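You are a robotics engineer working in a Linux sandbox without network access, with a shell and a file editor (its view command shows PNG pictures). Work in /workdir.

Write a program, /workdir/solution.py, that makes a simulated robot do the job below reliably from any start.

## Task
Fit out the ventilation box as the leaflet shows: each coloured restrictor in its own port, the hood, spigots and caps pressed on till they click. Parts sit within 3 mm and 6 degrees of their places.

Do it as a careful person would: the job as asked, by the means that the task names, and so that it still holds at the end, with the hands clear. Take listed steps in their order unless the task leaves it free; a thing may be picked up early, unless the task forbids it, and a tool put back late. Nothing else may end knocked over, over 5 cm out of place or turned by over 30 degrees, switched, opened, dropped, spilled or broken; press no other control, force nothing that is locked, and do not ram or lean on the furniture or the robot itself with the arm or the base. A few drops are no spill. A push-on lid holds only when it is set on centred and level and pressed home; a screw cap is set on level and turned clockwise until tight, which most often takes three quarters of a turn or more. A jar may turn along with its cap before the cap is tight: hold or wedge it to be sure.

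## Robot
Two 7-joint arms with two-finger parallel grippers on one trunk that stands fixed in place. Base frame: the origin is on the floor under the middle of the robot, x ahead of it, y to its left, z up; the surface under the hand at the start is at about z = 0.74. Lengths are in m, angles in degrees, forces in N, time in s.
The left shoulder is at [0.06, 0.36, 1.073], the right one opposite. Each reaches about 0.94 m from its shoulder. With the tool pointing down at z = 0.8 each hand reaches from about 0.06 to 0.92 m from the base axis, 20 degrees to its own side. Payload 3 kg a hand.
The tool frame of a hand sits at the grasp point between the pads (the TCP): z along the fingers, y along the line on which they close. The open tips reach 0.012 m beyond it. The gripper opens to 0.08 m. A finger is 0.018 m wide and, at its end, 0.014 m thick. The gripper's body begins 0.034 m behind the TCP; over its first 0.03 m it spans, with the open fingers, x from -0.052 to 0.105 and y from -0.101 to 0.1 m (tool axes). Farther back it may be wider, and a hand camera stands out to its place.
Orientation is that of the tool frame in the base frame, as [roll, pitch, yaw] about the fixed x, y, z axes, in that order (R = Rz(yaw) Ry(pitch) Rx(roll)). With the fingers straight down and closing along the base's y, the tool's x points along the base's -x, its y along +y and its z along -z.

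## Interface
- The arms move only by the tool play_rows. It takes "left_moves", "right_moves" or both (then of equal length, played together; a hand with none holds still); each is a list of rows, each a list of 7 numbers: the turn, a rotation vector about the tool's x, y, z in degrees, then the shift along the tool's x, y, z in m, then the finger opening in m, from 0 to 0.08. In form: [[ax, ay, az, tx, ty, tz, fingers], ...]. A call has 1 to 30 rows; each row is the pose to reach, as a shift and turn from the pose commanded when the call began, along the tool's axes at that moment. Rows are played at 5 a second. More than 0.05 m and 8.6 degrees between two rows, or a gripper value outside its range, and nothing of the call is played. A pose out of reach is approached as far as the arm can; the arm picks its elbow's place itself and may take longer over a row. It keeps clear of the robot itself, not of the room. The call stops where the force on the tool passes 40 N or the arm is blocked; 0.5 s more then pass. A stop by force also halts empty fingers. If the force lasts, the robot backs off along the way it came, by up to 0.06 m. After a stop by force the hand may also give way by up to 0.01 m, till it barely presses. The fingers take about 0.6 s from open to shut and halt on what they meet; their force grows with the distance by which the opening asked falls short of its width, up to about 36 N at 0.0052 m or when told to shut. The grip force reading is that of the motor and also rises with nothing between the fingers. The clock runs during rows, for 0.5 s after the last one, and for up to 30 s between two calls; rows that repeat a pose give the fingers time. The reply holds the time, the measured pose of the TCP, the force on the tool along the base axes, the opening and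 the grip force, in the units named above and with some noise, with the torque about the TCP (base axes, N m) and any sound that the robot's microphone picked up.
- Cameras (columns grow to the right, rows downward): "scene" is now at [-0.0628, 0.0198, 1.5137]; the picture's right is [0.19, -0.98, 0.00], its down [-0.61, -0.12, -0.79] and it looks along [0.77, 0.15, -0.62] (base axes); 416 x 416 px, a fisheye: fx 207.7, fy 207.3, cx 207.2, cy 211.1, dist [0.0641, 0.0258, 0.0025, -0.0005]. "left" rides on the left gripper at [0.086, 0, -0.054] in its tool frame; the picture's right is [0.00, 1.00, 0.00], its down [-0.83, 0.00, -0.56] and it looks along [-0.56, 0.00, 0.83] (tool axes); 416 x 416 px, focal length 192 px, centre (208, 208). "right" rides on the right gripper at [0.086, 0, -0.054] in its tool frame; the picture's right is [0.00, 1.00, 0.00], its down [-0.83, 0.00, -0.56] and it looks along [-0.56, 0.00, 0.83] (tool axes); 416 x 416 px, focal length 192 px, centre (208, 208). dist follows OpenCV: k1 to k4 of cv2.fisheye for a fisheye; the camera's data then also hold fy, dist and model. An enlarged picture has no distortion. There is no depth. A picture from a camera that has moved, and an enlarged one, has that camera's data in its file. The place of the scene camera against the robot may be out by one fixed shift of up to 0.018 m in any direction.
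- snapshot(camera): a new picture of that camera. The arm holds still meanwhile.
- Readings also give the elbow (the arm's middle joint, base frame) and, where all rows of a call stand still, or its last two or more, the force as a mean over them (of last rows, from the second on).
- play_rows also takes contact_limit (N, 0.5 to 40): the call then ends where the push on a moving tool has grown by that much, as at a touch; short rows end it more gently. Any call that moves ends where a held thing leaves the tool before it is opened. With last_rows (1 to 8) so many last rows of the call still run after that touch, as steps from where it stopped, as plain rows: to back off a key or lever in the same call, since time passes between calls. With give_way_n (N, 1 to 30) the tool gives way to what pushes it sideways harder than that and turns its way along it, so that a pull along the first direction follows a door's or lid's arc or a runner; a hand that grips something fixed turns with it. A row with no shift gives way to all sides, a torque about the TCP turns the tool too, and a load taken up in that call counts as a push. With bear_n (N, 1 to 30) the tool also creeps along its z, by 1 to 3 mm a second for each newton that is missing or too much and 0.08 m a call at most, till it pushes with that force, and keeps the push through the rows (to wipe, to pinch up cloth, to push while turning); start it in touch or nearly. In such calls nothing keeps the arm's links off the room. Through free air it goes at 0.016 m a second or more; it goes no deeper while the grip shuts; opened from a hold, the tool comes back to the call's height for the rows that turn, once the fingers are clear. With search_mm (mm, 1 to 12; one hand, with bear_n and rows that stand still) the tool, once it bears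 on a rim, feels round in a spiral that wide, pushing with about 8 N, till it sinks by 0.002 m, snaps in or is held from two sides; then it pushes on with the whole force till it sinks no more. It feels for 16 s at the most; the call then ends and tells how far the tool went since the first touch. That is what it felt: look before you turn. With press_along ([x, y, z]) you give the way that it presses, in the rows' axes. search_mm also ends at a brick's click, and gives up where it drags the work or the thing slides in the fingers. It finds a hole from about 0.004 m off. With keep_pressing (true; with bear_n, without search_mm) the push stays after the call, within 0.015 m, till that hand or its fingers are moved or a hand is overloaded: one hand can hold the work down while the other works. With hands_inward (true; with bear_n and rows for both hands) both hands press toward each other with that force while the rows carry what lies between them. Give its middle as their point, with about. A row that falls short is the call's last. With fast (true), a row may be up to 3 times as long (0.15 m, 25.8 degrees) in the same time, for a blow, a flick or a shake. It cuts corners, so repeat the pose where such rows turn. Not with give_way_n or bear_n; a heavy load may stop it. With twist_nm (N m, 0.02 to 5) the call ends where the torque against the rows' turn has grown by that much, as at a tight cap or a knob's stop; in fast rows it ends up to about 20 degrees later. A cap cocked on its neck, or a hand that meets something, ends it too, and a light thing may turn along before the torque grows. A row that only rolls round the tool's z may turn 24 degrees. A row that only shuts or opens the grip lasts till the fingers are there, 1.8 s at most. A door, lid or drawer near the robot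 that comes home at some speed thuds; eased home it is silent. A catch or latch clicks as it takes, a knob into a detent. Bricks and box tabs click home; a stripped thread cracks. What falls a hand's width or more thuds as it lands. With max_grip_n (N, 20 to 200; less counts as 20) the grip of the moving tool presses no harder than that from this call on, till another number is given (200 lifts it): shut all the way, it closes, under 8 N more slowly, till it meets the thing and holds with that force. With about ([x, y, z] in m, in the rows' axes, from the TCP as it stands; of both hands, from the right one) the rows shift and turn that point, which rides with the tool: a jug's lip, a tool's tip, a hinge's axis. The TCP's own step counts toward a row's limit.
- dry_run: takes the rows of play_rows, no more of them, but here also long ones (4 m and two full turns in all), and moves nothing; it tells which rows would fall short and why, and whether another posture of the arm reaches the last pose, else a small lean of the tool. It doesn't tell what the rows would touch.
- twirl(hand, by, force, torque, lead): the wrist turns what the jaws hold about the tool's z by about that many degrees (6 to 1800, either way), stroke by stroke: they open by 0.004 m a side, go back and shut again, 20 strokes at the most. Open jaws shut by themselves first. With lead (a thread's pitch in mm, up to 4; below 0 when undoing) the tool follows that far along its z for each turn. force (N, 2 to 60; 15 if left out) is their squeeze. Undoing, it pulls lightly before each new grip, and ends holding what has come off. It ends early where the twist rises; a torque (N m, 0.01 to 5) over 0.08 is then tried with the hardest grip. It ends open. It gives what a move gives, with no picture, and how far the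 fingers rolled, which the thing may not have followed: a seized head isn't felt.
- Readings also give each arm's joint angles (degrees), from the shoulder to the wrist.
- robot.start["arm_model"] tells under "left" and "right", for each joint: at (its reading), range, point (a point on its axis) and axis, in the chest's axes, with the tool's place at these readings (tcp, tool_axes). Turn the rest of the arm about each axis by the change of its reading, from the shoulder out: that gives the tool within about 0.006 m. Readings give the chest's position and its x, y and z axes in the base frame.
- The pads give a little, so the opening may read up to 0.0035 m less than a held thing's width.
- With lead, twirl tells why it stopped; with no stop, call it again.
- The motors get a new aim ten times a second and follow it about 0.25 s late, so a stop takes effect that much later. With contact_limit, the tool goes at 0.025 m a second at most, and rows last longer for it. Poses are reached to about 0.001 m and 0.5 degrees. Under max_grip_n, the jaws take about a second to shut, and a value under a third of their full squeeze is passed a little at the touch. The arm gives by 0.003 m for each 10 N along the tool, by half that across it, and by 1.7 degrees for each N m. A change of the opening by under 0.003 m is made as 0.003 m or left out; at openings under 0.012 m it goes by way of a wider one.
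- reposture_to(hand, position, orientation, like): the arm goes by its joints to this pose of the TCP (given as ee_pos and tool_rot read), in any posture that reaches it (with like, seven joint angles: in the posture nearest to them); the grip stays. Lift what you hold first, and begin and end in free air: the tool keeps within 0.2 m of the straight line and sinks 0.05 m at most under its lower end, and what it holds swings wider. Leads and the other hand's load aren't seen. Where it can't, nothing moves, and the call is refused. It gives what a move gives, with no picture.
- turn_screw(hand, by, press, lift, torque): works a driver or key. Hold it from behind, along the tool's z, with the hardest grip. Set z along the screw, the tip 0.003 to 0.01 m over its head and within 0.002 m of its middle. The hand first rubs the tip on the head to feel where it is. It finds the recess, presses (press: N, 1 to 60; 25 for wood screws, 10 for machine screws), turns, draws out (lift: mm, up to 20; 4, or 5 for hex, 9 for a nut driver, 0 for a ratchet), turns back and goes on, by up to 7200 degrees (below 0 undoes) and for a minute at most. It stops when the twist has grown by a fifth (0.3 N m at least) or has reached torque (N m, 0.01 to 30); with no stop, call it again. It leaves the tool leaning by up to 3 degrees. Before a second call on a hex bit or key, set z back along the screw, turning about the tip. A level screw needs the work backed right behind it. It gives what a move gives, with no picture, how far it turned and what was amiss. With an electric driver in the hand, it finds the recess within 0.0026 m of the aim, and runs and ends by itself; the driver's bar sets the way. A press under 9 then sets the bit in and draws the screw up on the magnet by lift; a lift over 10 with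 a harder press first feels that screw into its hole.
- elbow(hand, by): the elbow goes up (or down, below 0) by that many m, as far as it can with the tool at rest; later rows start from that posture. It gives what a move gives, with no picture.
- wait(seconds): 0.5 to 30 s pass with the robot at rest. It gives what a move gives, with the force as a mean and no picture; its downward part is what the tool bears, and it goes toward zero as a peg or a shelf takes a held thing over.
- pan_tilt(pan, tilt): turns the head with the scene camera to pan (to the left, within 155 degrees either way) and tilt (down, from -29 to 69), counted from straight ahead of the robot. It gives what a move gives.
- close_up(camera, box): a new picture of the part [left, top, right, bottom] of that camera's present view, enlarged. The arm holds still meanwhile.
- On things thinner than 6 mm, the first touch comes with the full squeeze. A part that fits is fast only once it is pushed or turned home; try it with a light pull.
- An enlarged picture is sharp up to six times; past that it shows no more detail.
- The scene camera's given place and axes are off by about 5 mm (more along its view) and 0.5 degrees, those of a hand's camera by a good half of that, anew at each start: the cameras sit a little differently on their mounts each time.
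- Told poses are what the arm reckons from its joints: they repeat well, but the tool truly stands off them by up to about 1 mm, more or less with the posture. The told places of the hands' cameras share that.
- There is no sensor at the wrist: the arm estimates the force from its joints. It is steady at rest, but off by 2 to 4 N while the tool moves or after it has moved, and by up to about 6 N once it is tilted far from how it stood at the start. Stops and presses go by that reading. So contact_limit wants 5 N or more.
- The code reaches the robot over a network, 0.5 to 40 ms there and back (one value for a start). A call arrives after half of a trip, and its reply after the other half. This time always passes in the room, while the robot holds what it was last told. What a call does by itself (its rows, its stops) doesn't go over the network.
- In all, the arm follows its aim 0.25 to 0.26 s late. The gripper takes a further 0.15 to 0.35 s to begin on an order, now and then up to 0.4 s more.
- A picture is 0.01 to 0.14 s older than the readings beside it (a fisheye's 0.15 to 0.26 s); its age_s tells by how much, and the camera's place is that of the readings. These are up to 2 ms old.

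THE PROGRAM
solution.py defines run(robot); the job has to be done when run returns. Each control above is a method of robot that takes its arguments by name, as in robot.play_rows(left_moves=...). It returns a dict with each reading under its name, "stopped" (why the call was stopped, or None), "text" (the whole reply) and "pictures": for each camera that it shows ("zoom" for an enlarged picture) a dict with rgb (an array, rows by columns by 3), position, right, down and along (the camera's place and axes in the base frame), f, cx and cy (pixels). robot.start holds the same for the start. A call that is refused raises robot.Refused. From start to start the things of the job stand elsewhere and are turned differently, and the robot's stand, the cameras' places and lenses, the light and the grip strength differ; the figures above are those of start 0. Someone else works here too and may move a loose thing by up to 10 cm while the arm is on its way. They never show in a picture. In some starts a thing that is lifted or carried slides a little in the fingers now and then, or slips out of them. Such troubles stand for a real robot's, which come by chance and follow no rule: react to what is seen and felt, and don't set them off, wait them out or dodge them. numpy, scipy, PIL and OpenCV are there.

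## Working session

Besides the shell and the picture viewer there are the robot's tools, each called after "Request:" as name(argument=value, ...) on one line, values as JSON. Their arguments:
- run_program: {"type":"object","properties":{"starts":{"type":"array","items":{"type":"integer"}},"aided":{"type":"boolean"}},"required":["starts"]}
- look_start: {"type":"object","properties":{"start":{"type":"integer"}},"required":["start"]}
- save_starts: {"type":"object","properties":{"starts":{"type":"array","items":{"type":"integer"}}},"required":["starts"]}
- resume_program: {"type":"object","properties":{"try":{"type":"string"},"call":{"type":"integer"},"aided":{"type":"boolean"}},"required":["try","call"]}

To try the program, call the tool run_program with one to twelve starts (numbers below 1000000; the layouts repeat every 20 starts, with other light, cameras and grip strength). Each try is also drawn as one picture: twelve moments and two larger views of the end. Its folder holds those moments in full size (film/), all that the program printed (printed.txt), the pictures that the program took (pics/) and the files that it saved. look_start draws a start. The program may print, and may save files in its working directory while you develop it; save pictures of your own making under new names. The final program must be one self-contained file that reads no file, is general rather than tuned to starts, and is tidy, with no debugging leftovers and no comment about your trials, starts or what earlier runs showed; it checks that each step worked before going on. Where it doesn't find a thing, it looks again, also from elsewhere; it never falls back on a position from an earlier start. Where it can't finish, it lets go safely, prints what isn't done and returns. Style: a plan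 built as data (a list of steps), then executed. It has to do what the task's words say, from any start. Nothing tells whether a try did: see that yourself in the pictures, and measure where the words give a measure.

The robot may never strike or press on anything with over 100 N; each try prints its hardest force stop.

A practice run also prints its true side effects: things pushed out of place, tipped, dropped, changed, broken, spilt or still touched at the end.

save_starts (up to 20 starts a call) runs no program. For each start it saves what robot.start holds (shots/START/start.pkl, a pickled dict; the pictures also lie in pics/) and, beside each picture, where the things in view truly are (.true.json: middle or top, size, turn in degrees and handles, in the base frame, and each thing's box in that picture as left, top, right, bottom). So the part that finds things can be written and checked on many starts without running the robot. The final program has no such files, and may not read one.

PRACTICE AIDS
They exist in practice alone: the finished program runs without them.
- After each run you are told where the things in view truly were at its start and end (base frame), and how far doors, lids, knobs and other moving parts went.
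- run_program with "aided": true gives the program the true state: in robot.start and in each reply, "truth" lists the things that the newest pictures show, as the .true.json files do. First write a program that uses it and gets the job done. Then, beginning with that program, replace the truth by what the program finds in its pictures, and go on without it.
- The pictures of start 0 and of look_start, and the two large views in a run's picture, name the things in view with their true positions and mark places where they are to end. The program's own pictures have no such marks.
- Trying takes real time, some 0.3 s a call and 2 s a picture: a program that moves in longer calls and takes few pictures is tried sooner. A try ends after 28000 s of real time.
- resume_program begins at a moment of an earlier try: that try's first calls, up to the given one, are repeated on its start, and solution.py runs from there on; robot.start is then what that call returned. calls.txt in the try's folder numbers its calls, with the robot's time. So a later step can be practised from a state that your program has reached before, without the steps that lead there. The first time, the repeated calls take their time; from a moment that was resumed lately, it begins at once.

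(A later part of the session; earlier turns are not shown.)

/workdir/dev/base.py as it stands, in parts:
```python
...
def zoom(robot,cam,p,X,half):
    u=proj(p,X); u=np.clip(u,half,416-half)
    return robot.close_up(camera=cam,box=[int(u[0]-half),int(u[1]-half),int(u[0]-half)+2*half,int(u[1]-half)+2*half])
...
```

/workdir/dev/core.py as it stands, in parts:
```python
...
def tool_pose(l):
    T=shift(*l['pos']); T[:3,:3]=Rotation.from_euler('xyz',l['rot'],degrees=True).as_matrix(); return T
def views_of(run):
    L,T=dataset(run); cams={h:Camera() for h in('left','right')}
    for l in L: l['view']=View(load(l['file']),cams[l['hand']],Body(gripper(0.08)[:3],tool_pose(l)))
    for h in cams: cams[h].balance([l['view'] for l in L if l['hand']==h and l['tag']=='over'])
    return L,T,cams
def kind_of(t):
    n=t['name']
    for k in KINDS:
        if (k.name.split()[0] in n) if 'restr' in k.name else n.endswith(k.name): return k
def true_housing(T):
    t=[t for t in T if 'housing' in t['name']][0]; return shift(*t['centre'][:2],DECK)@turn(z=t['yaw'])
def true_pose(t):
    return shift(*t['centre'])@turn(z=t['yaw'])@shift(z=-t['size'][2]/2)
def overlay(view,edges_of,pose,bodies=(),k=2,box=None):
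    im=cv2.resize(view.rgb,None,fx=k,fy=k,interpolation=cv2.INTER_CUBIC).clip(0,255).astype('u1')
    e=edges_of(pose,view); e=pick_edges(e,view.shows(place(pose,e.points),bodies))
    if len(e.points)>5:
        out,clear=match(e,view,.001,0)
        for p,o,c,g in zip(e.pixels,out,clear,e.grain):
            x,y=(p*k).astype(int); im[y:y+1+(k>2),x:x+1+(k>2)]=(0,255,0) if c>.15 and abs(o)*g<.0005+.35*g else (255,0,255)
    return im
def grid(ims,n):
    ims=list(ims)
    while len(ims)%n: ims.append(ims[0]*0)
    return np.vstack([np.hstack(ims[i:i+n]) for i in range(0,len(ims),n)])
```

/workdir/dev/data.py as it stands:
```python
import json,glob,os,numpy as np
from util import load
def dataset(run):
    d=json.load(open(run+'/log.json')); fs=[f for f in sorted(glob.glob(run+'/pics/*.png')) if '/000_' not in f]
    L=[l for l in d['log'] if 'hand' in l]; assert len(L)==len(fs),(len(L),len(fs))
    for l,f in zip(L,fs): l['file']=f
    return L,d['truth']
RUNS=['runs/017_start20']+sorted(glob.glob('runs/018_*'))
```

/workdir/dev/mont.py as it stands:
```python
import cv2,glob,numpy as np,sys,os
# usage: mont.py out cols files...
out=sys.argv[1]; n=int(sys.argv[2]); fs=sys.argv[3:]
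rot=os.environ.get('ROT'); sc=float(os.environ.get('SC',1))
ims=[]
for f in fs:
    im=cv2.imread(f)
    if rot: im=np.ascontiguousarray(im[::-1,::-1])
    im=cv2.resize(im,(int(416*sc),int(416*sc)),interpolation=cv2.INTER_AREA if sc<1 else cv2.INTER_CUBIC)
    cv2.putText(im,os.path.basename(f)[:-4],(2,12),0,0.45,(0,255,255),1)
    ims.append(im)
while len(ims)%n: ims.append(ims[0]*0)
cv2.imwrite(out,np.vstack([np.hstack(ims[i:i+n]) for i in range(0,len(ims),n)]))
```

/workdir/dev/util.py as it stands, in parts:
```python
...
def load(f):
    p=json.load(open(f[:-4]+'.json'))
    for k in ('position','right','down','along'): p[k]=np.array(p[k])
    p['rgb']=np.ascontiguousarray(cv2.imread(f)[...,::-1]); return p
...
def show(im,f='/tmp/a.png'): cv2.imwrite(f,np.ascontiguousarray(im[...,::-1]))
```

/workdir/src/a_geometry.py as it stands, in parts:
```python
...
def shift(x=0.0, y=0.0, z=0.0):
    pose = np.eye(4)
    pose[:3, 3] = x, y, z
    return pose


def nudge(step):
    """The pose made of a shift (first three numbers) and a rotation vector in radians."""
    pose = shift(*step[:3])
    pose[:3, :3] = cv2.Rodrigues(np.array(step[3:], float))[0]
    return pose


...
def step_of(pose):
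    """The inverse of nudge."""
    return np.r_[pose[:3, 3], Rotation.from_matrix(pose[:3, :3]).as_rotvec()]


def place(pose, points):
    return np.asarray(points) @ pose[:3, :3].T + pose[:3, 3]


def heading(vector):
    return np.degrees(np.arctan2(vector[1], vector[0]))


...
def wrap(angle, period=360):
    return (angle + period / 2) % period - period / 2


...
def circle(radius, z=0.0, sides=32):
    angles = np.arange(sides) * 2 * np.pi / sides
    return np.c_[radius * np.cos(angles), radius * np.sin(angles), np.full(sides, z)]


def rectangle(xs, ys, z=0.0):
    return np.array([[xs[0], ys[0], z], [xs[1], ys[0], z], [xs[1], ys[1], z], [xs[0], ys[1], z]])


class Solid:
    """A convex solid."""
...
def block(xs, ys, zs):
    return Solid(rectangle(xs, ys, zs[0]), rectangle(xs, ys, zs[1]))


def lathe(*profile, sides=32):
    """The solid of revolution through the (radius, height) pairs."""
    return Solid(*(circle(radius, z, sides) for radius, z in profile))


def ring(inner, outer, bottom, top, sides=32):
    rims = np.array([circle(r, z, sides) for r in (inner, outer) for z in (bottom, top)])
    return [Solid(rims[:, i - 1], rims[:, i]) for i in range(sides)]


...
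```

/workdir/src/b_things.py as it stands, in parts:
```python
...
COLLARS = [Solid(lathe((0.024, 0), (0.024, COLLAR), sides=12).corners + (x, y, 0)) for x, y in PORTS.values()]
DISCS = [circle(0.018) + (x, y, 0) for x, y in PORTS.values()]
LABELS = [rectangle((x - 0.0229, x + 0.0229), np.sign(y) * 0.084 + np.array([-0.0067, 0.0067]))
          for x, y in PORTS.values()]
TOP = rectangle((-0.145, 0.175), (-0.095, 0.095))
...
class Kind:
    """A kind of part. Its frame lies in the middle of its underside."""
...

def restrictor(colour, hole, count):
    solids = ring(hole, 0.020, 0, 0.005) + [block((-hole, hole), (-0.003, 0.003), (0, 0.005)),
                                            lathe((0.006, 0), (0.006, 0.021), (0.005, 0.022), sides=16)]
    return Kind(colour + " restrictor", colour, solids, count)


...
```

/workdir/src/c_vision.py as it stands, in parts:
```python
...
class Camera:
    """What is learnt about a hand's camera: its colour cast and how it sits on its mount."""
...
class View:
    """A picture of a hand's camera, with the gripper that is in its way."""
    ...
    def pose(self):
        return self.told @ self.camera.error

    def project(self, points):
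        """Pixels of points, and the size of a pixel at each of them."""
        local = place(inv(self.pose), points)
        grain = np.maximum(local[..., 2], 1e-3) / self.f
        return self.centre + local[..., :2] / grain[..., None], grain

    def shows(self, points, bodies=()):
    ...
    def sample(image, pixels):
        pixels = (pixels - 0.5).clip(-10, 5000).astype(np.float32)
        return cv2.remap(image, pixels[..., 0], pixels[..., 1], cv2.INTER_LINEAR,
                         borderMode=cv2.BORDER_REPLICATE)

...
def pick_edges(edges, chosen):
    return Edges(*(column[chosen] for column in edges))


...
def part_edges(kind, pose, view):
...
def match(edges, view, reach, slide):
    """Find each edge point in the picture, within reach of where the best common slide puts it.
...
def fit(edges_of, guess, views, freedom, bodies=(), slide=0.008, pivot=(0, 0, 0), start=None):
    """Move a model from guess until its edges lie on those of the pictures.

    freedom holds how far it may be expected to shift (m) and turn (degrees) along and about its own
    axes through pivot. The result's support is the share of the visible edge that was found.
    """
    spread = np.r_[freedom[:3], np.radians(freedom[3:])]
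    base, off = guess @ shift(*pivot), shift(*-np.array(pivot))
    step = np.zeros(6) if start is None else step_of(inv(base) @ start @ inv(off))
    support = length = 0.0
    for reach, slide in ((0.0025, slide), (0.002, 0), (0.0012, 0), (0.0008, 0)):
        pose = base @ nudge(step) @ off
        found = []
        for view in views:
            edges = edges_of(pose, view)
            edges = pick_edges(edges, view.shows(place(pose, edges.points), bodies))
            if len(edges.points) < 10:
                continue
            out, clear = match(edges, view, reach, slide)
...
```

```bash
cd /workdir && python - <<'E'
s=open('src/b_things.py').read()
s=s.replace("x - 0.0229, x + 0.0229","x - 0.02275, x + 0.02275").replace("DISCS = [circle(0.018)","DISCS = [circle(0.018, 0.0002)")
open('src/b_things.py','w').write(s)
s=open('src/c_vision.py').read()
s=s.replace("((0.0025, slide), (0.002, 0), (0.0012, 0), (0.0008, 0))","((slide / 2, slide), (slide / 3, 0), (0.002, 0), (0.0012, 0), (0.0008, 0))")
s+='''

def calibrate(views, guess):
    """Find the housing, and how the cameras sit on their mounts, from views of it from several sides."""
    sights = []
    for view in views:
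        best = max((fit(housing_edges, guess, [view], (0.02, 0.02, 0.02, 1.5, 1.5, 3), slide=0.012,
                        start=guess @ shift(z=z)) for z in (-0.006, 0, 0.006)), key=lambda f: f.support)
        if best.support > 0.55:
            sights.append((view, place(inv(view.pose) @ best.pose, TOP * 0.6)))
    cameras = list({view.camera: None for view, _ in sights})

    def unpack(numbers):
        errors = {camera: nudge(numbers[3 + 6 * i:9 + 6 * i]) for i, camera in enumerate(cameras)}
        return guess @ nudge([*numbers[:2], 0, 0, 0, numbers[2]]), errors

    def misses(numbers):
        housing, errors = unpack(numbers)
        apart = [place(view.told @ errors[view.camera], seen) - place(housing, TOP * 0.6) for view, seen in sights]
        usual = np.tile([0.003, 0.003, 0.005, 0.005, 0.005, 0.005], len(cameras))
        return np.r_[np.ravel(apart) / 0.0008, numbers[3:] / usual, numbers[:3] / 0.1]

    solved = least_squares(misses, np.zeros(3 + 6 * len(cameras)), loss="soft_l1", f_scale=2.0, x_scale=0.005)
    housing, errors = unpack(solved.x)
    for camera in cameras:
        camera.error = errors[camera]
    calibrate.res = solved.fun[:12*len(sights)].reshape(-1,4,3)*.8
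    return housing, [view for view, _ in sights]
'''
open('src/c_vision.py','w').write(s)
E
cat >> dev/core.py <<'E'
def calibrated(run):
    import pickle
    L,T,cams=views_of(run); f=run+'/cal.pkl'
    if os.path.exists(f): H,e=pickle.load(open(f,'rb'))
    else:
        H,_=calibrate([l['view'] for l in L if l['tag']=='cal'],true_housing(T)); e={h:c.error for h,c in cams.items()}; pickle.dump((H,e),open(f,'wb'))
    for h in cams: cams[h].error=e[h]
    return L,T,cams,H
E
cat > /tmp/t3.py <<'E'
import sys; sys.path.insert(0,'dev')
from core import *
for run in RUNS:
    L,T,cams=views_of(run); H0=true_housing(T); t0=time.time()
    H,ok=calibrate([l['view'] for l in L if l['tag']=='cal'],H0)
    d=step_of(inv(H0)@H); K=np.r_[[1000]*3,[57.3]*3]
    print(run[-3:],len(ok),(d*K)[[0,1,5]],*[step_of(c.error)*K for c in cams.values()],'rms',np.sqrt((calibrate.res**2).mean((0,1))),round(time.time()-t0,1))
E
python /tmp/t3.py
```

```text
t20 6 [-0.12  0.08  0.71] [ 0.22 -1.3  -5.15  0.06  0.23 -0.34] [-0.91 -2.71 -2.23 -0.09  0.02 -0.05] rms [0.35 0.51 0.48] 0.9
t32 6 [0.03 0.31 0.28] [-1.64  2.3  -0.61  0.02 -0.08 -0.04] [ 0.39  2.09  6.97 -0.08 -0.34 -0.17] rms [0.36 0.38 0.25] 1.0
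t35 6 [ 0.56  0.74 -0.07] [ 0.53  1.89 -4.14 -0.02  0.18 -0.2 ] [ 3.33 -2.    1.44 -0.18  0.19 -0.08] rms [0.28 0.33 0.29] 0.8
t43 6 [-0.38 -0.73 -0.27] [0.09 0.89 0.99 0.13 0.05 0.24] [-0.53 -2.49 -4.27 -0.07  0.27  0.06] rms [0.46 0.47 0.25] 0.9
t47 6 [-1.32  0.68  0.25] [ 0.44 -0.11 -7.51 -0.04  0.    0.11] [ 0.5  -0.75  7.75 -0.1  -0.17 -0.21] rms [0.7  0.58 0.35] 1.4
t51 6 [-0.18  1.05 -0.32] [-0.03  1.38 -1.24 -0.1   0.05 -0.1 ] [ 0.59  0.67  3.08  0.03 -0.1   0.02] rms [0.31 0.42 0.2 ] 1.1
t62 6 [0.83 0.21 0.52] [-0.54 -0.05 -5.12  0.01 -0.02 -0.09] [1.3  0.26 3.82 0.11 0.03 0.  ] rms [0.35 0.46 0.24] 1.1
t73 6 [ 0.29  0.02 -0.33] [-2.12  1.48 -0.58  0.1   0.03  0.03] [-2.47  0.83 -5.25 -0.01 -0.06  0.02] rms [0.35 0.19 0.17] 1.2
t84 6 [ 0.56  1.64 -0.8 ] [ 0.62 -1.03 -5.61 -0.04 -0.17 -0.18] [-0.02 -1.35  2.08 -0.21 -0.12 -0.04] rms [0.23 0.11 0.38] 1.4
```

```bash
cd /workdir && cat > /tmp/t4.py <<'E'
import sys; sys.path.insert(0,'dev')
from core import *
from functools import partial
R={}; ims={}
for run in RUNS:
    L,T,cams,H=calibrated(run)
    for l in L:
        if l['tag']!='prezoom' or l['thing']['tilt']>2: continue
        t=l['thing']; k=kind_of(t); v=l['view']; P=true_pose(t); P[2,3]=BOARD
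        bodies=[Body([CASE],H)]
        eo=partial(part_edges,k)
        f=fit(eo,P@shift(.002,-.002),[v],(.01,.01,.0002,.1,.1,5 if not k.round or 'restr' in k.name else .01),bodies)
        g=fit(eo,f.pose,[v],(.01,.01,.02,.1,.1,.01),bodies,slide=.003)
        R.setdefault(k.name,[]).append([f.support,*((f.pose-P)[:2,3]*1000),g.support,(g.pose[2,3]-BOARD)*1000,wrap(heading(f.pose[:,0])-t['yaw'])])
        if run[-2:] in('20','43') and (k.name,run) not in ims:
            im=overlay(v,eo,f.pose,bodies,k=1); ims[k.name,run]=im
for k,v in R.items():
    v=np.array(v); print(k,len(v),'mean',v.mean(0),'sd',v.std(0),'minsup',v[:,0].min().round(2))
show(grid([ims[k] for k in sorted(ims)[::2]],4))
E
python /tmp/t4.py
```

```text
yellow restrictor 18 mean [ 0.85  0.04  0.22  0.86 -1.54 -0.04] sd [0.03 0.6  0.86 0.02 0.39 1.83] minsup 0.78
green restrictor 9 mean [ 0.66  0.17  0.23  0.65 -1.72  0.06] sd [0.02 0.56 0.52 0.01 0.6  1.33] minsup 0.63
cap 9 mean [ 0.78  0.01  0.41  0.98  2.35 -0.  ] sd [0.07 0.8  0.35 0.04 0.28 0.  ] minsup 0.68
filter 9 mean [ 0.66  0.84  0.25  0.76 -1.88  0.13] sd [0.14 0.69 0.65 0.12 1.49 0.41] minsup 0.52
hood 7 mean [ 0.84  0.33  0.19  0.92 -2.18  0.09] sd [0.09 0.93 1.25 0.08 0.74 0.51] minsup 0.7
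seal 32 mean [ 0.88  0.47  0.04  0.92 -1.1  -0.  ] sd [0.02 0.59 1.39 0.01 0.27 0.  ] minsup 0.85
spigot 31 mean [ 0.65 -0.38  0.01  0.86 -2.31 -0.  ] sd [0.05 0.89 1.41 0.04 0.46 0.  ] minsup 0.5
red restrictor 9 mean [ 0.89  0.5   0.04  0.9  -1.67  0.75] sd [0.07 0.72 0.68 0.06 0.66 3.86] minsup 0.72
```

View /tmp/a.png

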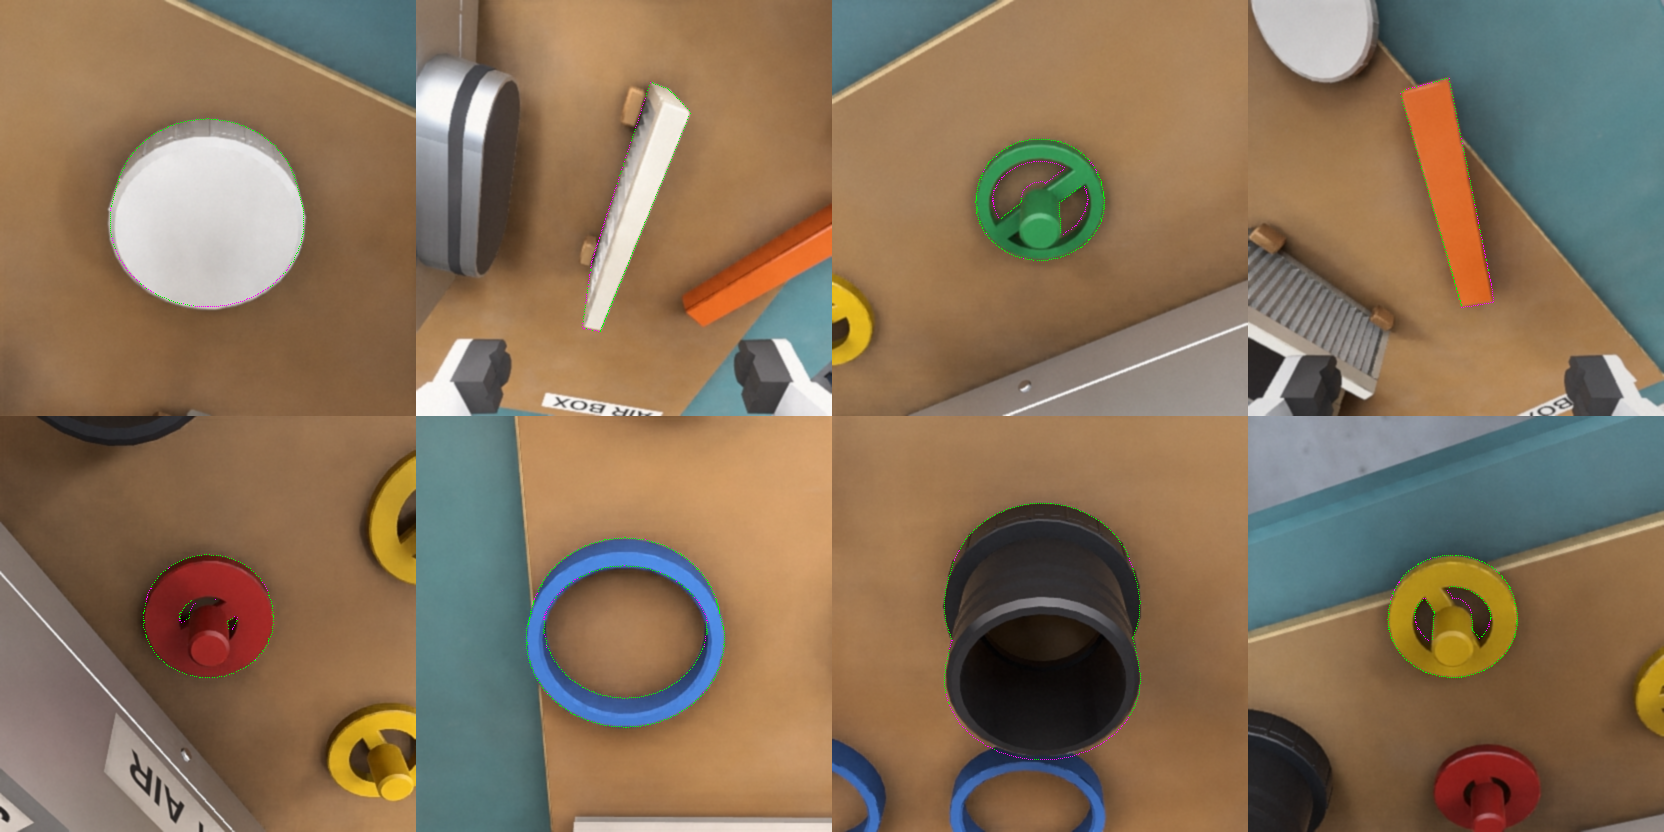

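```bash
cd /workdir && cat > dev/dims.py <<'E'
import sys; sys.path.insert(0,'dev')
from core import *
from functools import partial
from scipy.spatial import cKDTree
mm=1e-3
def cbox(a,b,h,c0,c1):
    return Solid(rectangle((-a+c0,a-c0),(-b+c0,b-c0),0),rectangle((-a,a),(-b,b),c0),rectangle((-a,a),(-b,b),h-c1),rectangle((-a+c1,a-c1),(-b+c1,b-c1),h))
def restr(p): 
    hole,R,t,bw,bt,kr,kc=p*mm; return ring(hole,R,0,t)+[block((-hole,hole),(-bw,bw),(0,bt)),lathe((kr,0),(kr,.022-kc),(kr-kc,.022),sides=16)]
SH={'green restrictor':(restr,[13.5,20,5,2.5,5,6,1]),'yellow restrictor':(restr,[11,20,5,2.5,5,6,1]),'red restrictor':(restr,[8.5,20,5,2.5,5,6,1]),
 'seal':(lambda p:ring(p[0]*mm,p[1]*mm,p[2]*mm,p[3]*mm),[25.5,29.5,.2,11]),
 'cap':(lambda p:[lathe((p[0]*mm,0),(p[1]*mm,p[2]*mm),(p[3]*mm,p[4]*mm))],[28.8,28.8,14,27,16]),
 'spigot':(lambda p:[lathe((p[0]*mm,0),(p[0]*mm,p[1]*mm)),lathe((p[2]*mm,.0125),(p[2]*mm,p[3]*mm),(p[4]*mm,.05)),lathe((p[2]*mm,p[6]*mm-.003),(p[5]*mm,p[6]*mm),(p[2]*mm,p[6]*mm+.003)),lathe((p[2]*mm,p[7]*mm-.003),(p[5]*mm,p[7]*mm),(p[2]*mm,p[7]*mm+.003))],[28.6,12.5,23.8,48,22.8,24.5,30,38]),
 'hood':(lambda p:[cbox(*(p*mm))],[13,78,21,.5,1]),'filter':(lambda p:[cbox(*(p*mm))],[6,70,72,1,1])}
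D={}
for run in RUNS:
    L,T,cams,H=calibrated(run)
    for l in L:
        if l['tag']=='prezoom' and l['thing']['tilt']<2:
            t=l['thing']; P=true_pose(t); P[2,3]=BOARD; D.setdefault(kind_of(t).name,[]).append([l['view'],P,True])
L,T,cams,H=calibrated(RUNS[0])
for n,name in ((18,'green restrictor'),(21,'cap'),(25,'filter'),(28,'filter'),(32,'hood'),(37,'spigot'),(40,'spigot'),(44,'seal')):
    v=View(load(f'runs/007_start0/pics/{n:03d}_zoom.png'),Camera(),Body([],np.eye(4)))
    t=min((t for t in T if kind_of(t) and kind_of(t).name==name),key=lambda t:norm(v.project(np.array(t['centre']))[0]-208))
    D[name].append([v,true_pose(t),False])
ims=[]
for name in sys.argv[1:] or SH:
    mk,p=SH[name]; p=p0=np.array(p,float); col=[k for k in KINDS if k.name==name][0].colour; items=D[name][-20:]
    for it in range(4):
        K=Kind(name,col,mk(p),1); Ks=[Kind(name,col,mk(p+.2*e),1) for e in np.eye(len(p))]; A=np.diag([1/1.5**2]*len(p)); b=(p0-p)/1.5**2; sup=[]; zs=[]
        for item in items:
            v,P,cal=item
            f=fit(partial(part_edges,K),P,[v],(.01,.01,.01,.1 if cal else .4,.1 if cal else .4,5 if not K.round or 'restr' in name else .01),slide=.008 if it==0 else .003); item[1]=P=f.pose; sup.append(f.support)
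            e=part_edges(K,P,v); e=pick_edges(e,v.shows(place(P,e.points))); out,clear=match(e,v,.001,0); r=out*e.grain*1000
            cols=[]
            for K2 in Ks:
                e2=part_edges(K2,P,v); i=cKDTree(np.c_[e2.pixels,e2.normals*8]).query(np.c_[e.pixels,e.normals*8])[1]
                cols.append(np.clip(((e2.pixels[i]-e.pixels)*e2.normals[i]).sum(1)*e.grain*1000/.2,-1.5,1.5))
            for d in np.eye(3): cols.append(((v.project(place(P,e.points)+d*1e-4)[0]-e.pixels)*e.normals).sum(1)*e.grain*1e4)
            J=np.array(cols).T; w=clear/(1+(r/.3)**2)**2*(30 if cal else 200)/len(r)/.15**2; N=J.T@(w[:,None]*J); g=J.T@(w*r); n=len(p)
            if cal: N[-1,-1]+=1/.5**2; g[-1]+=(BOARD-P[2,3])*1000/.5**2; zs.append((P[2,3]-BOARD)*1000)
            S=N[:n,n:]@inv(N[n:,n:]); A=A+N[:n,:n]-S@N[n:,:n]; b=b+g[:n]-S@g[n:]
            if it==3 and not cal: ims.append(overlay(v,partial(part_edges,K),P,k=1))
        p=p+np.linalg.solve(A,b)
    print(name,p,'+-',np.sqrt(np.diag(inv(A))),'support',np.mean(sup).round(2),'z',np.mean(zs).round(2),np.std(zs).round(2))
show(grid(ims,4))
E
python dev/dims.py
```

```text
green restrictor [13.82 19.83  4.84  2.37  5.73  5.98  1.05] +- [0.21 0.03 0.06 0.07 0.12 0.03 0.1 ] support 0.7 z -0.03 0.58
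yellow restrictor [12.19 19.89  4.61  2.4   5.65  6.07  1.2 ] +- [0.03 0.03 0.09 0.05 0.21 0.04 0.48] support 0.9 z 0.05 0.42
red restrictor [ 8.81 19.85  4.8   2.47  5.15  6.04  1.22] +- [0.05 0.03 0.11 0.1  0.17 0.07 0.17] support 0.9 z 0.04 0.63
seal [25.1  29.33  0.55 11.02] +- [0.03 0.03 0.09 0.08] support 0.95 z -0.0 0.3
cap [29.   29.13 13.56 26.85 16.05] +- [0.05 0.04 0.1  0.16 0.11] support 0.98 z -0.0 0.29
spigot [28.84 13.15 23.96 48.41 22.56 24.35 30.57 38.55] +- [0.03 0.1  0.03 0.08 0.06 0.05 0.31 0.26] support 0.9 z -0.2 0.49
hood [12.9  77.53 21.68  0.14  1.81] +- [0.07 0.42 0.95 1.08 0.53] support 0.93 z 0.02 1.01
filter [ 5.93 70.04 72.16  1.02  1.37] +- [0.04 0.42 0.84 1.21 0.4 ] support 0.81 z 0.21 0.98
```

View /tmp/a.png

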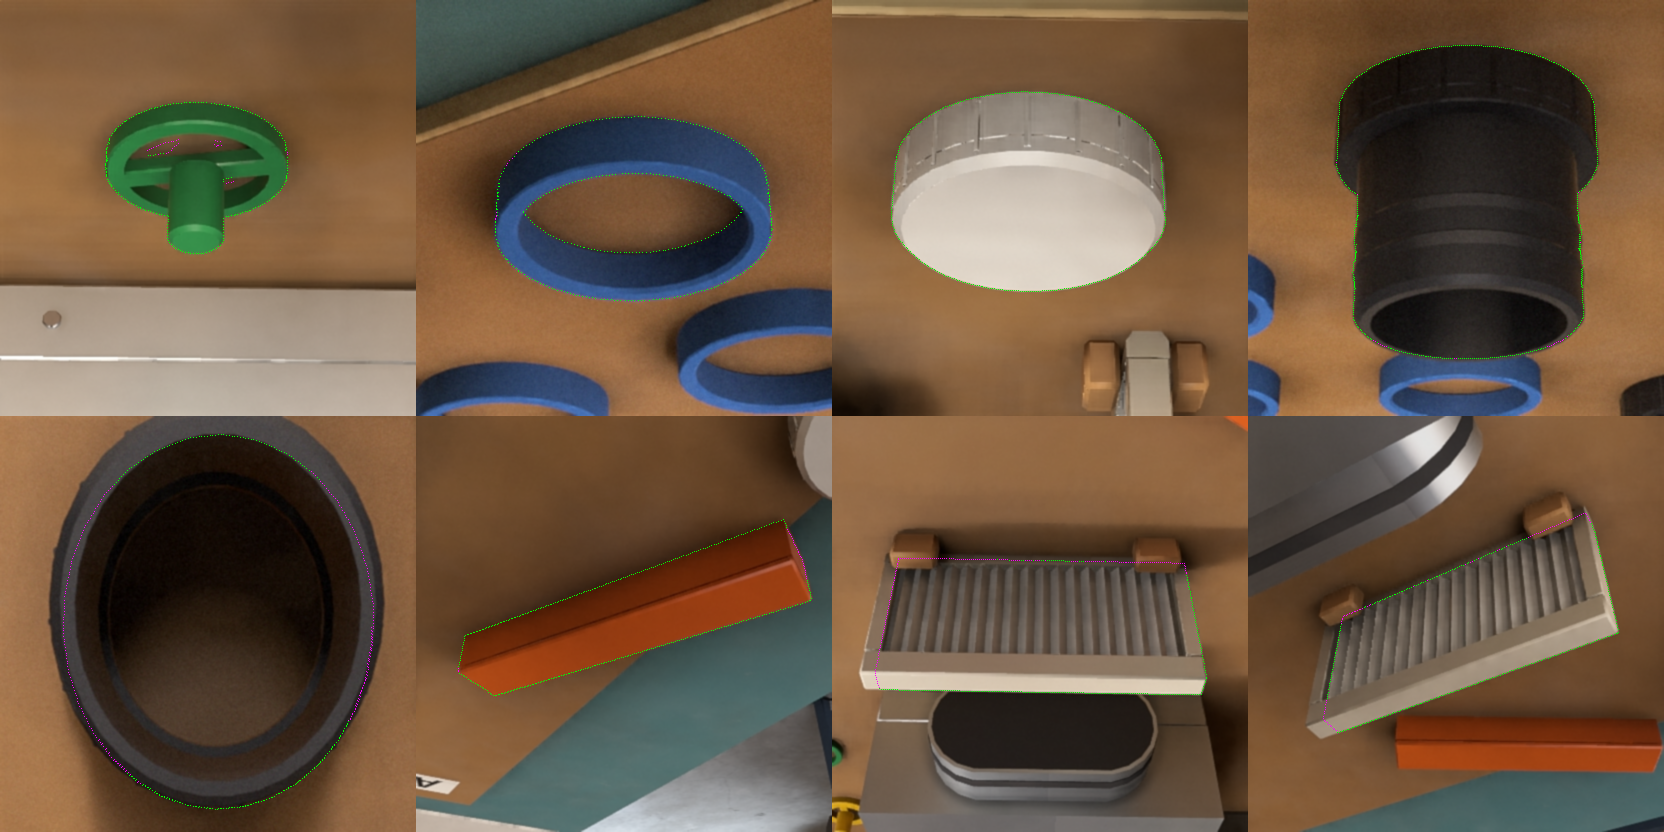

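```bash
cd /workdir && sed -i 's/\[13.5,20,5,2.5,5,6,1\]/[16.3,19.85,5,2.5,5,6,1]/; s/(25,.filter.),(28,.filter.),//; s/(40,.spigot.),//' dev/dims.py && python dev/dims.py "green restrictor" filter spigot; python - <<'E'
import glob,json
for r in ('009','010','011','012','013'):
    print(r,[f.split('/')[-1][:-4] for f in sorted(glob.glob(f'/workdir/runs/{r}_start0/pics/*zoom.png'))])
E
```

```text
green restrictor [15.85 19.84  4.88  2.36  5.56  5.99  1.07] +- [0.03 0.03 0.06 0.05 0.09 0.03 0.11] support 0.9 z -0.04 0.6
filter [ 5.97 70.27 71.77  1.28  1.44] +- [0.05 0.44 1.07 1.27 1.02] support 0.84 z 0.02 0.31
spigot [28.83 13.17 23.95 48.42 22.55 24.33 30.82 38.61] +- [0.03 0.12 0.03 0.08 0.05 0.05 0.52 0.32] support 0.92 z -0.2 0.48
009 ['010_zoom', '030_zoom', '053_zoom', '076_zoom']
010 ['065_zoom', '125_zoom', '140_zoom']
011 ['134_zoom', '143_zoom', '151_zoom']
012 ['094_zoom', '101_zoom', '105_zoom', '109_zoom']
013 ['014_zoom', '018_zoom', '036_zoom', '043_zoom', '062_zoom', '068_zoom']
```

```bash
cd /workdir && python - <<'E'
s=open('src/b_things.py').read()
a=s.index("def restrictor"); b=s.index("KINDS =")
s=s[:a]+'''def bar(width, length, height, chamfer=0.001):
    outer, inner = (np.outer((width / 2 - c, length / 2 - c), (-1, 1)) for c in (0, chamfer))
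    return [Solid(rectangle(*inner, 0), rectangle(*outer, chamfer / 2), rectangle(*outer, height - chamfer),
                  rectangle(*inner, height))]


def restrictor(colour, hole, count):
    solids = ring(hole, 0.01986, 0, 0.0048) + [block((-hole, hole), (-0.0024, 0.0024), (0, 0.0055)),
                                               lathe((0.006, 0), (0.006, 0.021), (0.005, 0.022), sides=16)]
    return Kind(colour + " restrictor", colour, solids, count)


FILTER = Kind("filter", "white", bar(0.012, 0.140, 0.072, 0.0012), 1)
HOOD = Kind("hood", "orange", bar(0.0258, 0.1556, 0.0212, 0.0005), 1)
GREEN = restrictor("green", 0.0159, 1)
YELLOW = restrictor("yellow", 0.0122, 2)
RED = restrictor("red", 0.0088, 1)
SPIGOT = Kind("spigot", "black", [lathe((0.0288, 0), (0.0288, 0.0131)),
                                  lathe((0.0239, 0.0125), (0.0243, 0.0306), (0.0243, 0.0386), (0.0239, 0.0484),
                                        (0.0225, 0.050))], 4)
SEAL = Kind("seal", "blue", ring(0.0251, 0.02933, 0.0005, 0.011), 4)
CAP = Kind("cap", "white", [lathe((0.0290, 0), (0.0291, 0.0136), (0.0269, 0.016))], 2)
'''+s[b:]
open('src/b_things.py','w').write(s)
E
python /tmp/t4.py; SC=0.8 python dev/mont.py /tmp/m1.png 5 runs/009_start0/pics/*zoom.png runs/010_start0/pics/*zoom.png runs/011_start0/pics/1[34]*zoom.png runs/012_start0/pics/{094,105}*zoom.png runs/013_start0/pics/{014,036,043,062}*zoom.png
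```

```text
yellow restrictor 18 mean [ 0.9   0.15  0.17  0.9  -0.07  0.36] sd [0.02 0.66 0.89 0.02 0.43 1.43] minsup 0.85
green restrictor 9 mean [ 0.9   0.25  0.19  0.91 -0.2   0.25] sd [0.03 0.5  0.46 0.02 0.61 1.09] minsup 0.86
cap 9 mean [ 0.97  0.24  0.32  0.98  0.06 -0.  ] sd [0.04 0.82 0.4  0.03 0.28 0.  ] minsup 0.88
filter 9 mean [ 0.81 -0.5   0.08  0.85 -1.24  0.12] sd [0.13 3.46 0.46 0.08 3.05 0.42] minsup 0.53
hood 7 mean [ 0.89  0.08  0.32  0.91 -0.53  0.09] sd [0.09 0.96 1.19 0.08 0.7  0.45] minsup 0.78
seal 32 mean [ 0.96  0.3   0.04  0.96 -0.    0.  ] sd [0.01 0.59 1.41 0.01 0.27 0.  ] minsup 0.93
spigot 31 mean [ 0.92  0.32 -0.05  0.92  0.12 -0.  ] sd [0.04 0.59 1.28 0.04 0.44 0.  ] minsup 0.77
red restrictor 9 mean [ 0.9   0.36  0.    0.9  -0.09  1.18] sd [0.06 0.73 0.67 0.06 0.6  2.39] minsup 0.75
```

View /tmp/m1.png

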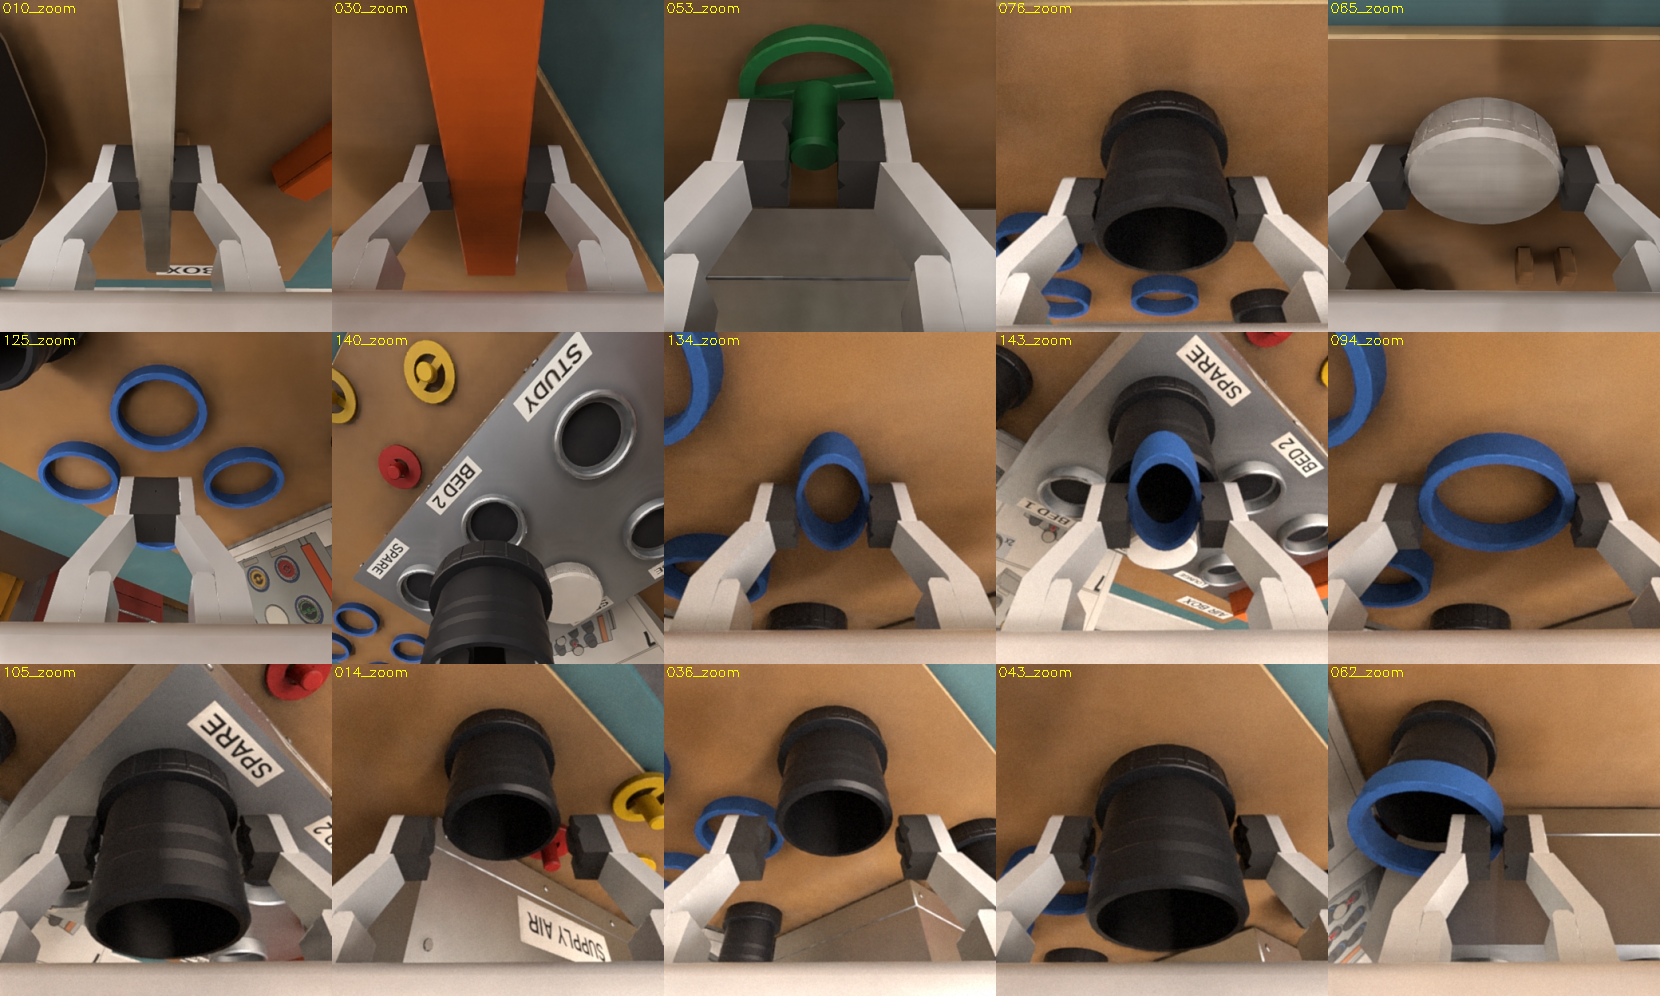

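```bash
cd /workdir && cat > /tmp/t5.py <<'E'
import sys; sys.path.insert(0,'dev')
from core import *
from functools import partial
for run in RUNS:
    L,T,cams,H=calibrated(run); R={'left':[],'right':[]}
    for l in L:
        if l['tag']!='prezoom' or l['thing']['tilt']>2: continue
        t=l['thing']; k=kind_of(t); v=l['view']; P=true_pose(t); P[2,3]=BOARD
        if not k.round: continue
        f=fit(partial(part_edges,k),P,[v],(.01,.01,.01,.1,.1,5 if 'restr' in k.name else .01))
        R[l['hand']].append(tool_pose(l)[:3,:3].T@(f.pose-P)[:3,3]*1000)
    print(run[-3:],*[f'{h} mean {np.mean(v,0)} sd {np.std(v,0)}' for h,v in R.items()])
E
python /tmp/t5.py
```

```text
t20 left mean [-0.19  0.16  0.09] sd [0.62 0.34 0.19] right mean [-0.11 -0.96  0.04] sd [0.48 0.42 0.25]
t32 left mean [-0.16 -0.14 -0.17] sd [0.36 0.04 0.56] right mean [-0.16 -0.96 -0.22] sd [0.64 0.27 0.4 ]
t35 left mean [-0.72  0.44 -0.11] sd [0.35 0.51 0.07] right mean [-0.93 -0.7   0.01] sd [0.46 0.82 0.2 ]
t43 left mean [0.09 0.35 0.26] sd [0.44 0.64 0.49] right mean [ 0.17  1.09 -0.16] sd [0.79 0.3  0.22]
t47 left mean [ 0.21  1.22 -0.44] sd [0.58 0.41 0.27] right mean [ 0.11  2.68 -0.35] sd [0.56 0.36 0.14]
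t51 left mean [0.   0.26 0.09] sd [0.62 0.25 0.13] right mean [-0.52  1.31 -0.14] sd [0.57 0.54 0.24]
t62 left mean [ 0.01 -0.27 -0.29] sd [0.35 0.46 0.14] right mean [-0.49 -0.84  0.25] sd [0.52 0.31 0.21]
t73 left mean [-0.14  0.22 -0.17] sd [0.3  0.4  0.27] right mean [ 0.28 -0.76 -0.28] sd [0.29 0.42 0.23]
t84 left mean [-1.04 -1.4   0.71] sd [0.01 0.06 0.27] right mean [-0.64 -0.5   0.73] sd [0.76 0.66 0.44]
```

```bash
cd /workdir && python - <<'E'
s=open('src/c_vision.py').read()
a=s.index("def calibrate")
s=s[:a]+'''def calibrate(camera, views, guess):
    """Find how a camera sits on its mount from its views of the housing. Returns the housing, or None."""
    marks, sights = TOP * 0.6, []
    for view in views:
        best = max((fit(housing_edges, guess, [view], (0.02, 0.02, 0.02, 1.5, 1.5, 3), slide=0.012,
                        start=guess @ shift(z=z)) for z in (-0.006, 0, 0.006)), key=lambda f: f.support)
        if best.support > 0.55:
            sights.append((view.told, place(inv(view.pose) @ best.pose, marks)))
    if len(sights) < 3:
        return None
    usual = np.array([0.003, 0.003, 0.005, 0.004, 0.004, 0.004, 0.1, 0.1, 0.0002, 0.0005, 0.0005, 0.1])

    def misses(numbers):
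        housing = place(guess @ nudge(numbers[6:]), marks)
        apart = [place(told @ nudge(numbers[:6]), seen) - housing for told, seen in sights]
        return np.r_[np.ravel(apart) / 0.0006, numbers / usual]

    numbers = least_squares(misses, np.zeros(12), loss="soft_l1", f_scale=2.0, x_scale=0.005).x
    camera.error = nudge(numbers[:6])
    return guess @ nudge(numbers[6:])
'''
open('src/c_vision.py','w').write(s)
s=open('dev/core.py').read()
s=s.replace("H,_=calibrate([l['view'] for l in L if l['tag']=='cal'],true_housing(T));","H=[calibrate(cams[h],[l['view'] for l in L if l['tag']=='cal' and l['hand']==h],true_housing(T)) for h in cams]; print([(x-true_housing(T))[:2,3]*1000 for x in H]); H=H[0];")
open('dev/core.py','w').write(s)
E
rm runs/*/cal.pkl; python /tmp/t5.py
```

```text
[array([0.15, 0.78]), array([ 0.04, -0.56])]
t20 left mean [-0.1   0.51  0.07] sd [0.63 0.35 0.2 ] right mean [ 0.14 -1.23  0.05] sd [0.47 0.42 0.24]
[array([0.69, 0.47]), array([-0.07, -0.51])]
t32 left mean [-0.17  0.21 -0.18] sd [0.36 0.04 0.55] right mean [ 0.16 -1.   -0.22] sd [0.64 0.27 0.41]
[array([0.72, 1.17]), array([0.55, 0.13])]
t35 left mean [-0.81  0.68 -0.1 ] sd [0.34 0.51 0.07] right mean [-0.68 -0.77  0.02] sd [0.47 0.82 0.19]
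[array([-0.12,  0.37]), array([0.97, 0.9 ])]
t43 left mean [0.31 0.1  0.26] sd [0.44 0.64 0.5 ] right mean [-0.14  1.08 -0.16] sd [0.79 0.3  0.22]
[array([0.03, 0.51]), array([1.35, 2.15])]
t47 left mean [ 0.31  0.61 -0.44] sd [0.59 0.41 0.28] right mean [-0.52  2.76 -0.34] sd [0.56 0.36 0.13]
[array([-0.51,  0.65]), array([0.26, 1.53])]
t51 left mean [ 0.19 -0.01  0.08] sd [0.62 0.25 0.13] right mean [-0.87  1.31 -0.13] sd [0.57 0.55 0.25]
[array([ 0.4 , -0.17]), array([ 0.03, -1.48])]
t62 left mean [ 0.04  0.11 -0.32] sd [0.35 0.46 0.16] right mean [-0.17 -1.02  0.25] sd [0.52 0.31 0.22]
[array([ 0.47, -0.26]), array([-0.43, -0.34])]
t73 left mean [-0.38  0.33 -0.16] sd [0.29 0.39 0.26] right mean [ 0.49 -0.63 -0.29] sd [0.29 0.43 0.23]
[array([ 1.48, -0.58]), array([ 1.75, -0.64])]
t84 left mean [-0.96 -1.42  0.71] sd [0.02 0.08 0.31] right mean [-0.68 -0.56  0.73] sd [0.76 0.66 0.45]
```

```bash
cd /workdir && cat > /tmp/t6.py <<'E'
import sys; sys.path.insert(0,'dev')
from core import *
ims=[]
xs=np.arange(1.1,.2,-.003); ys=np.arange(.72,-.62,-.003); X=np.dstack([*np.meshgrid(xs,ys,indexing='ij'),np.full((len(xs),len(ys)),BOARD)])
for run in RUNS:
    L,T,cams,H=calibrated(run); acc=0;n=0
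    for l in L:
        if l['tag'] not in('over','cal'): continue
        v=l['view']; w=v.shows(X.reshape(-1,3),[Body([CASE,INLET],H)]).reshape(X.shape[:2]); px,g=v.project(X); w=w/g**2
        acc=acc+v.sample(v.rgb,px)*w[...,None]; n=n+w
    ims.append((acc/(n[...,None]+1)).astype('u1'))
show(grid(ims,3))
E
python /tmp/t6.py
```

```text
(no output)
```

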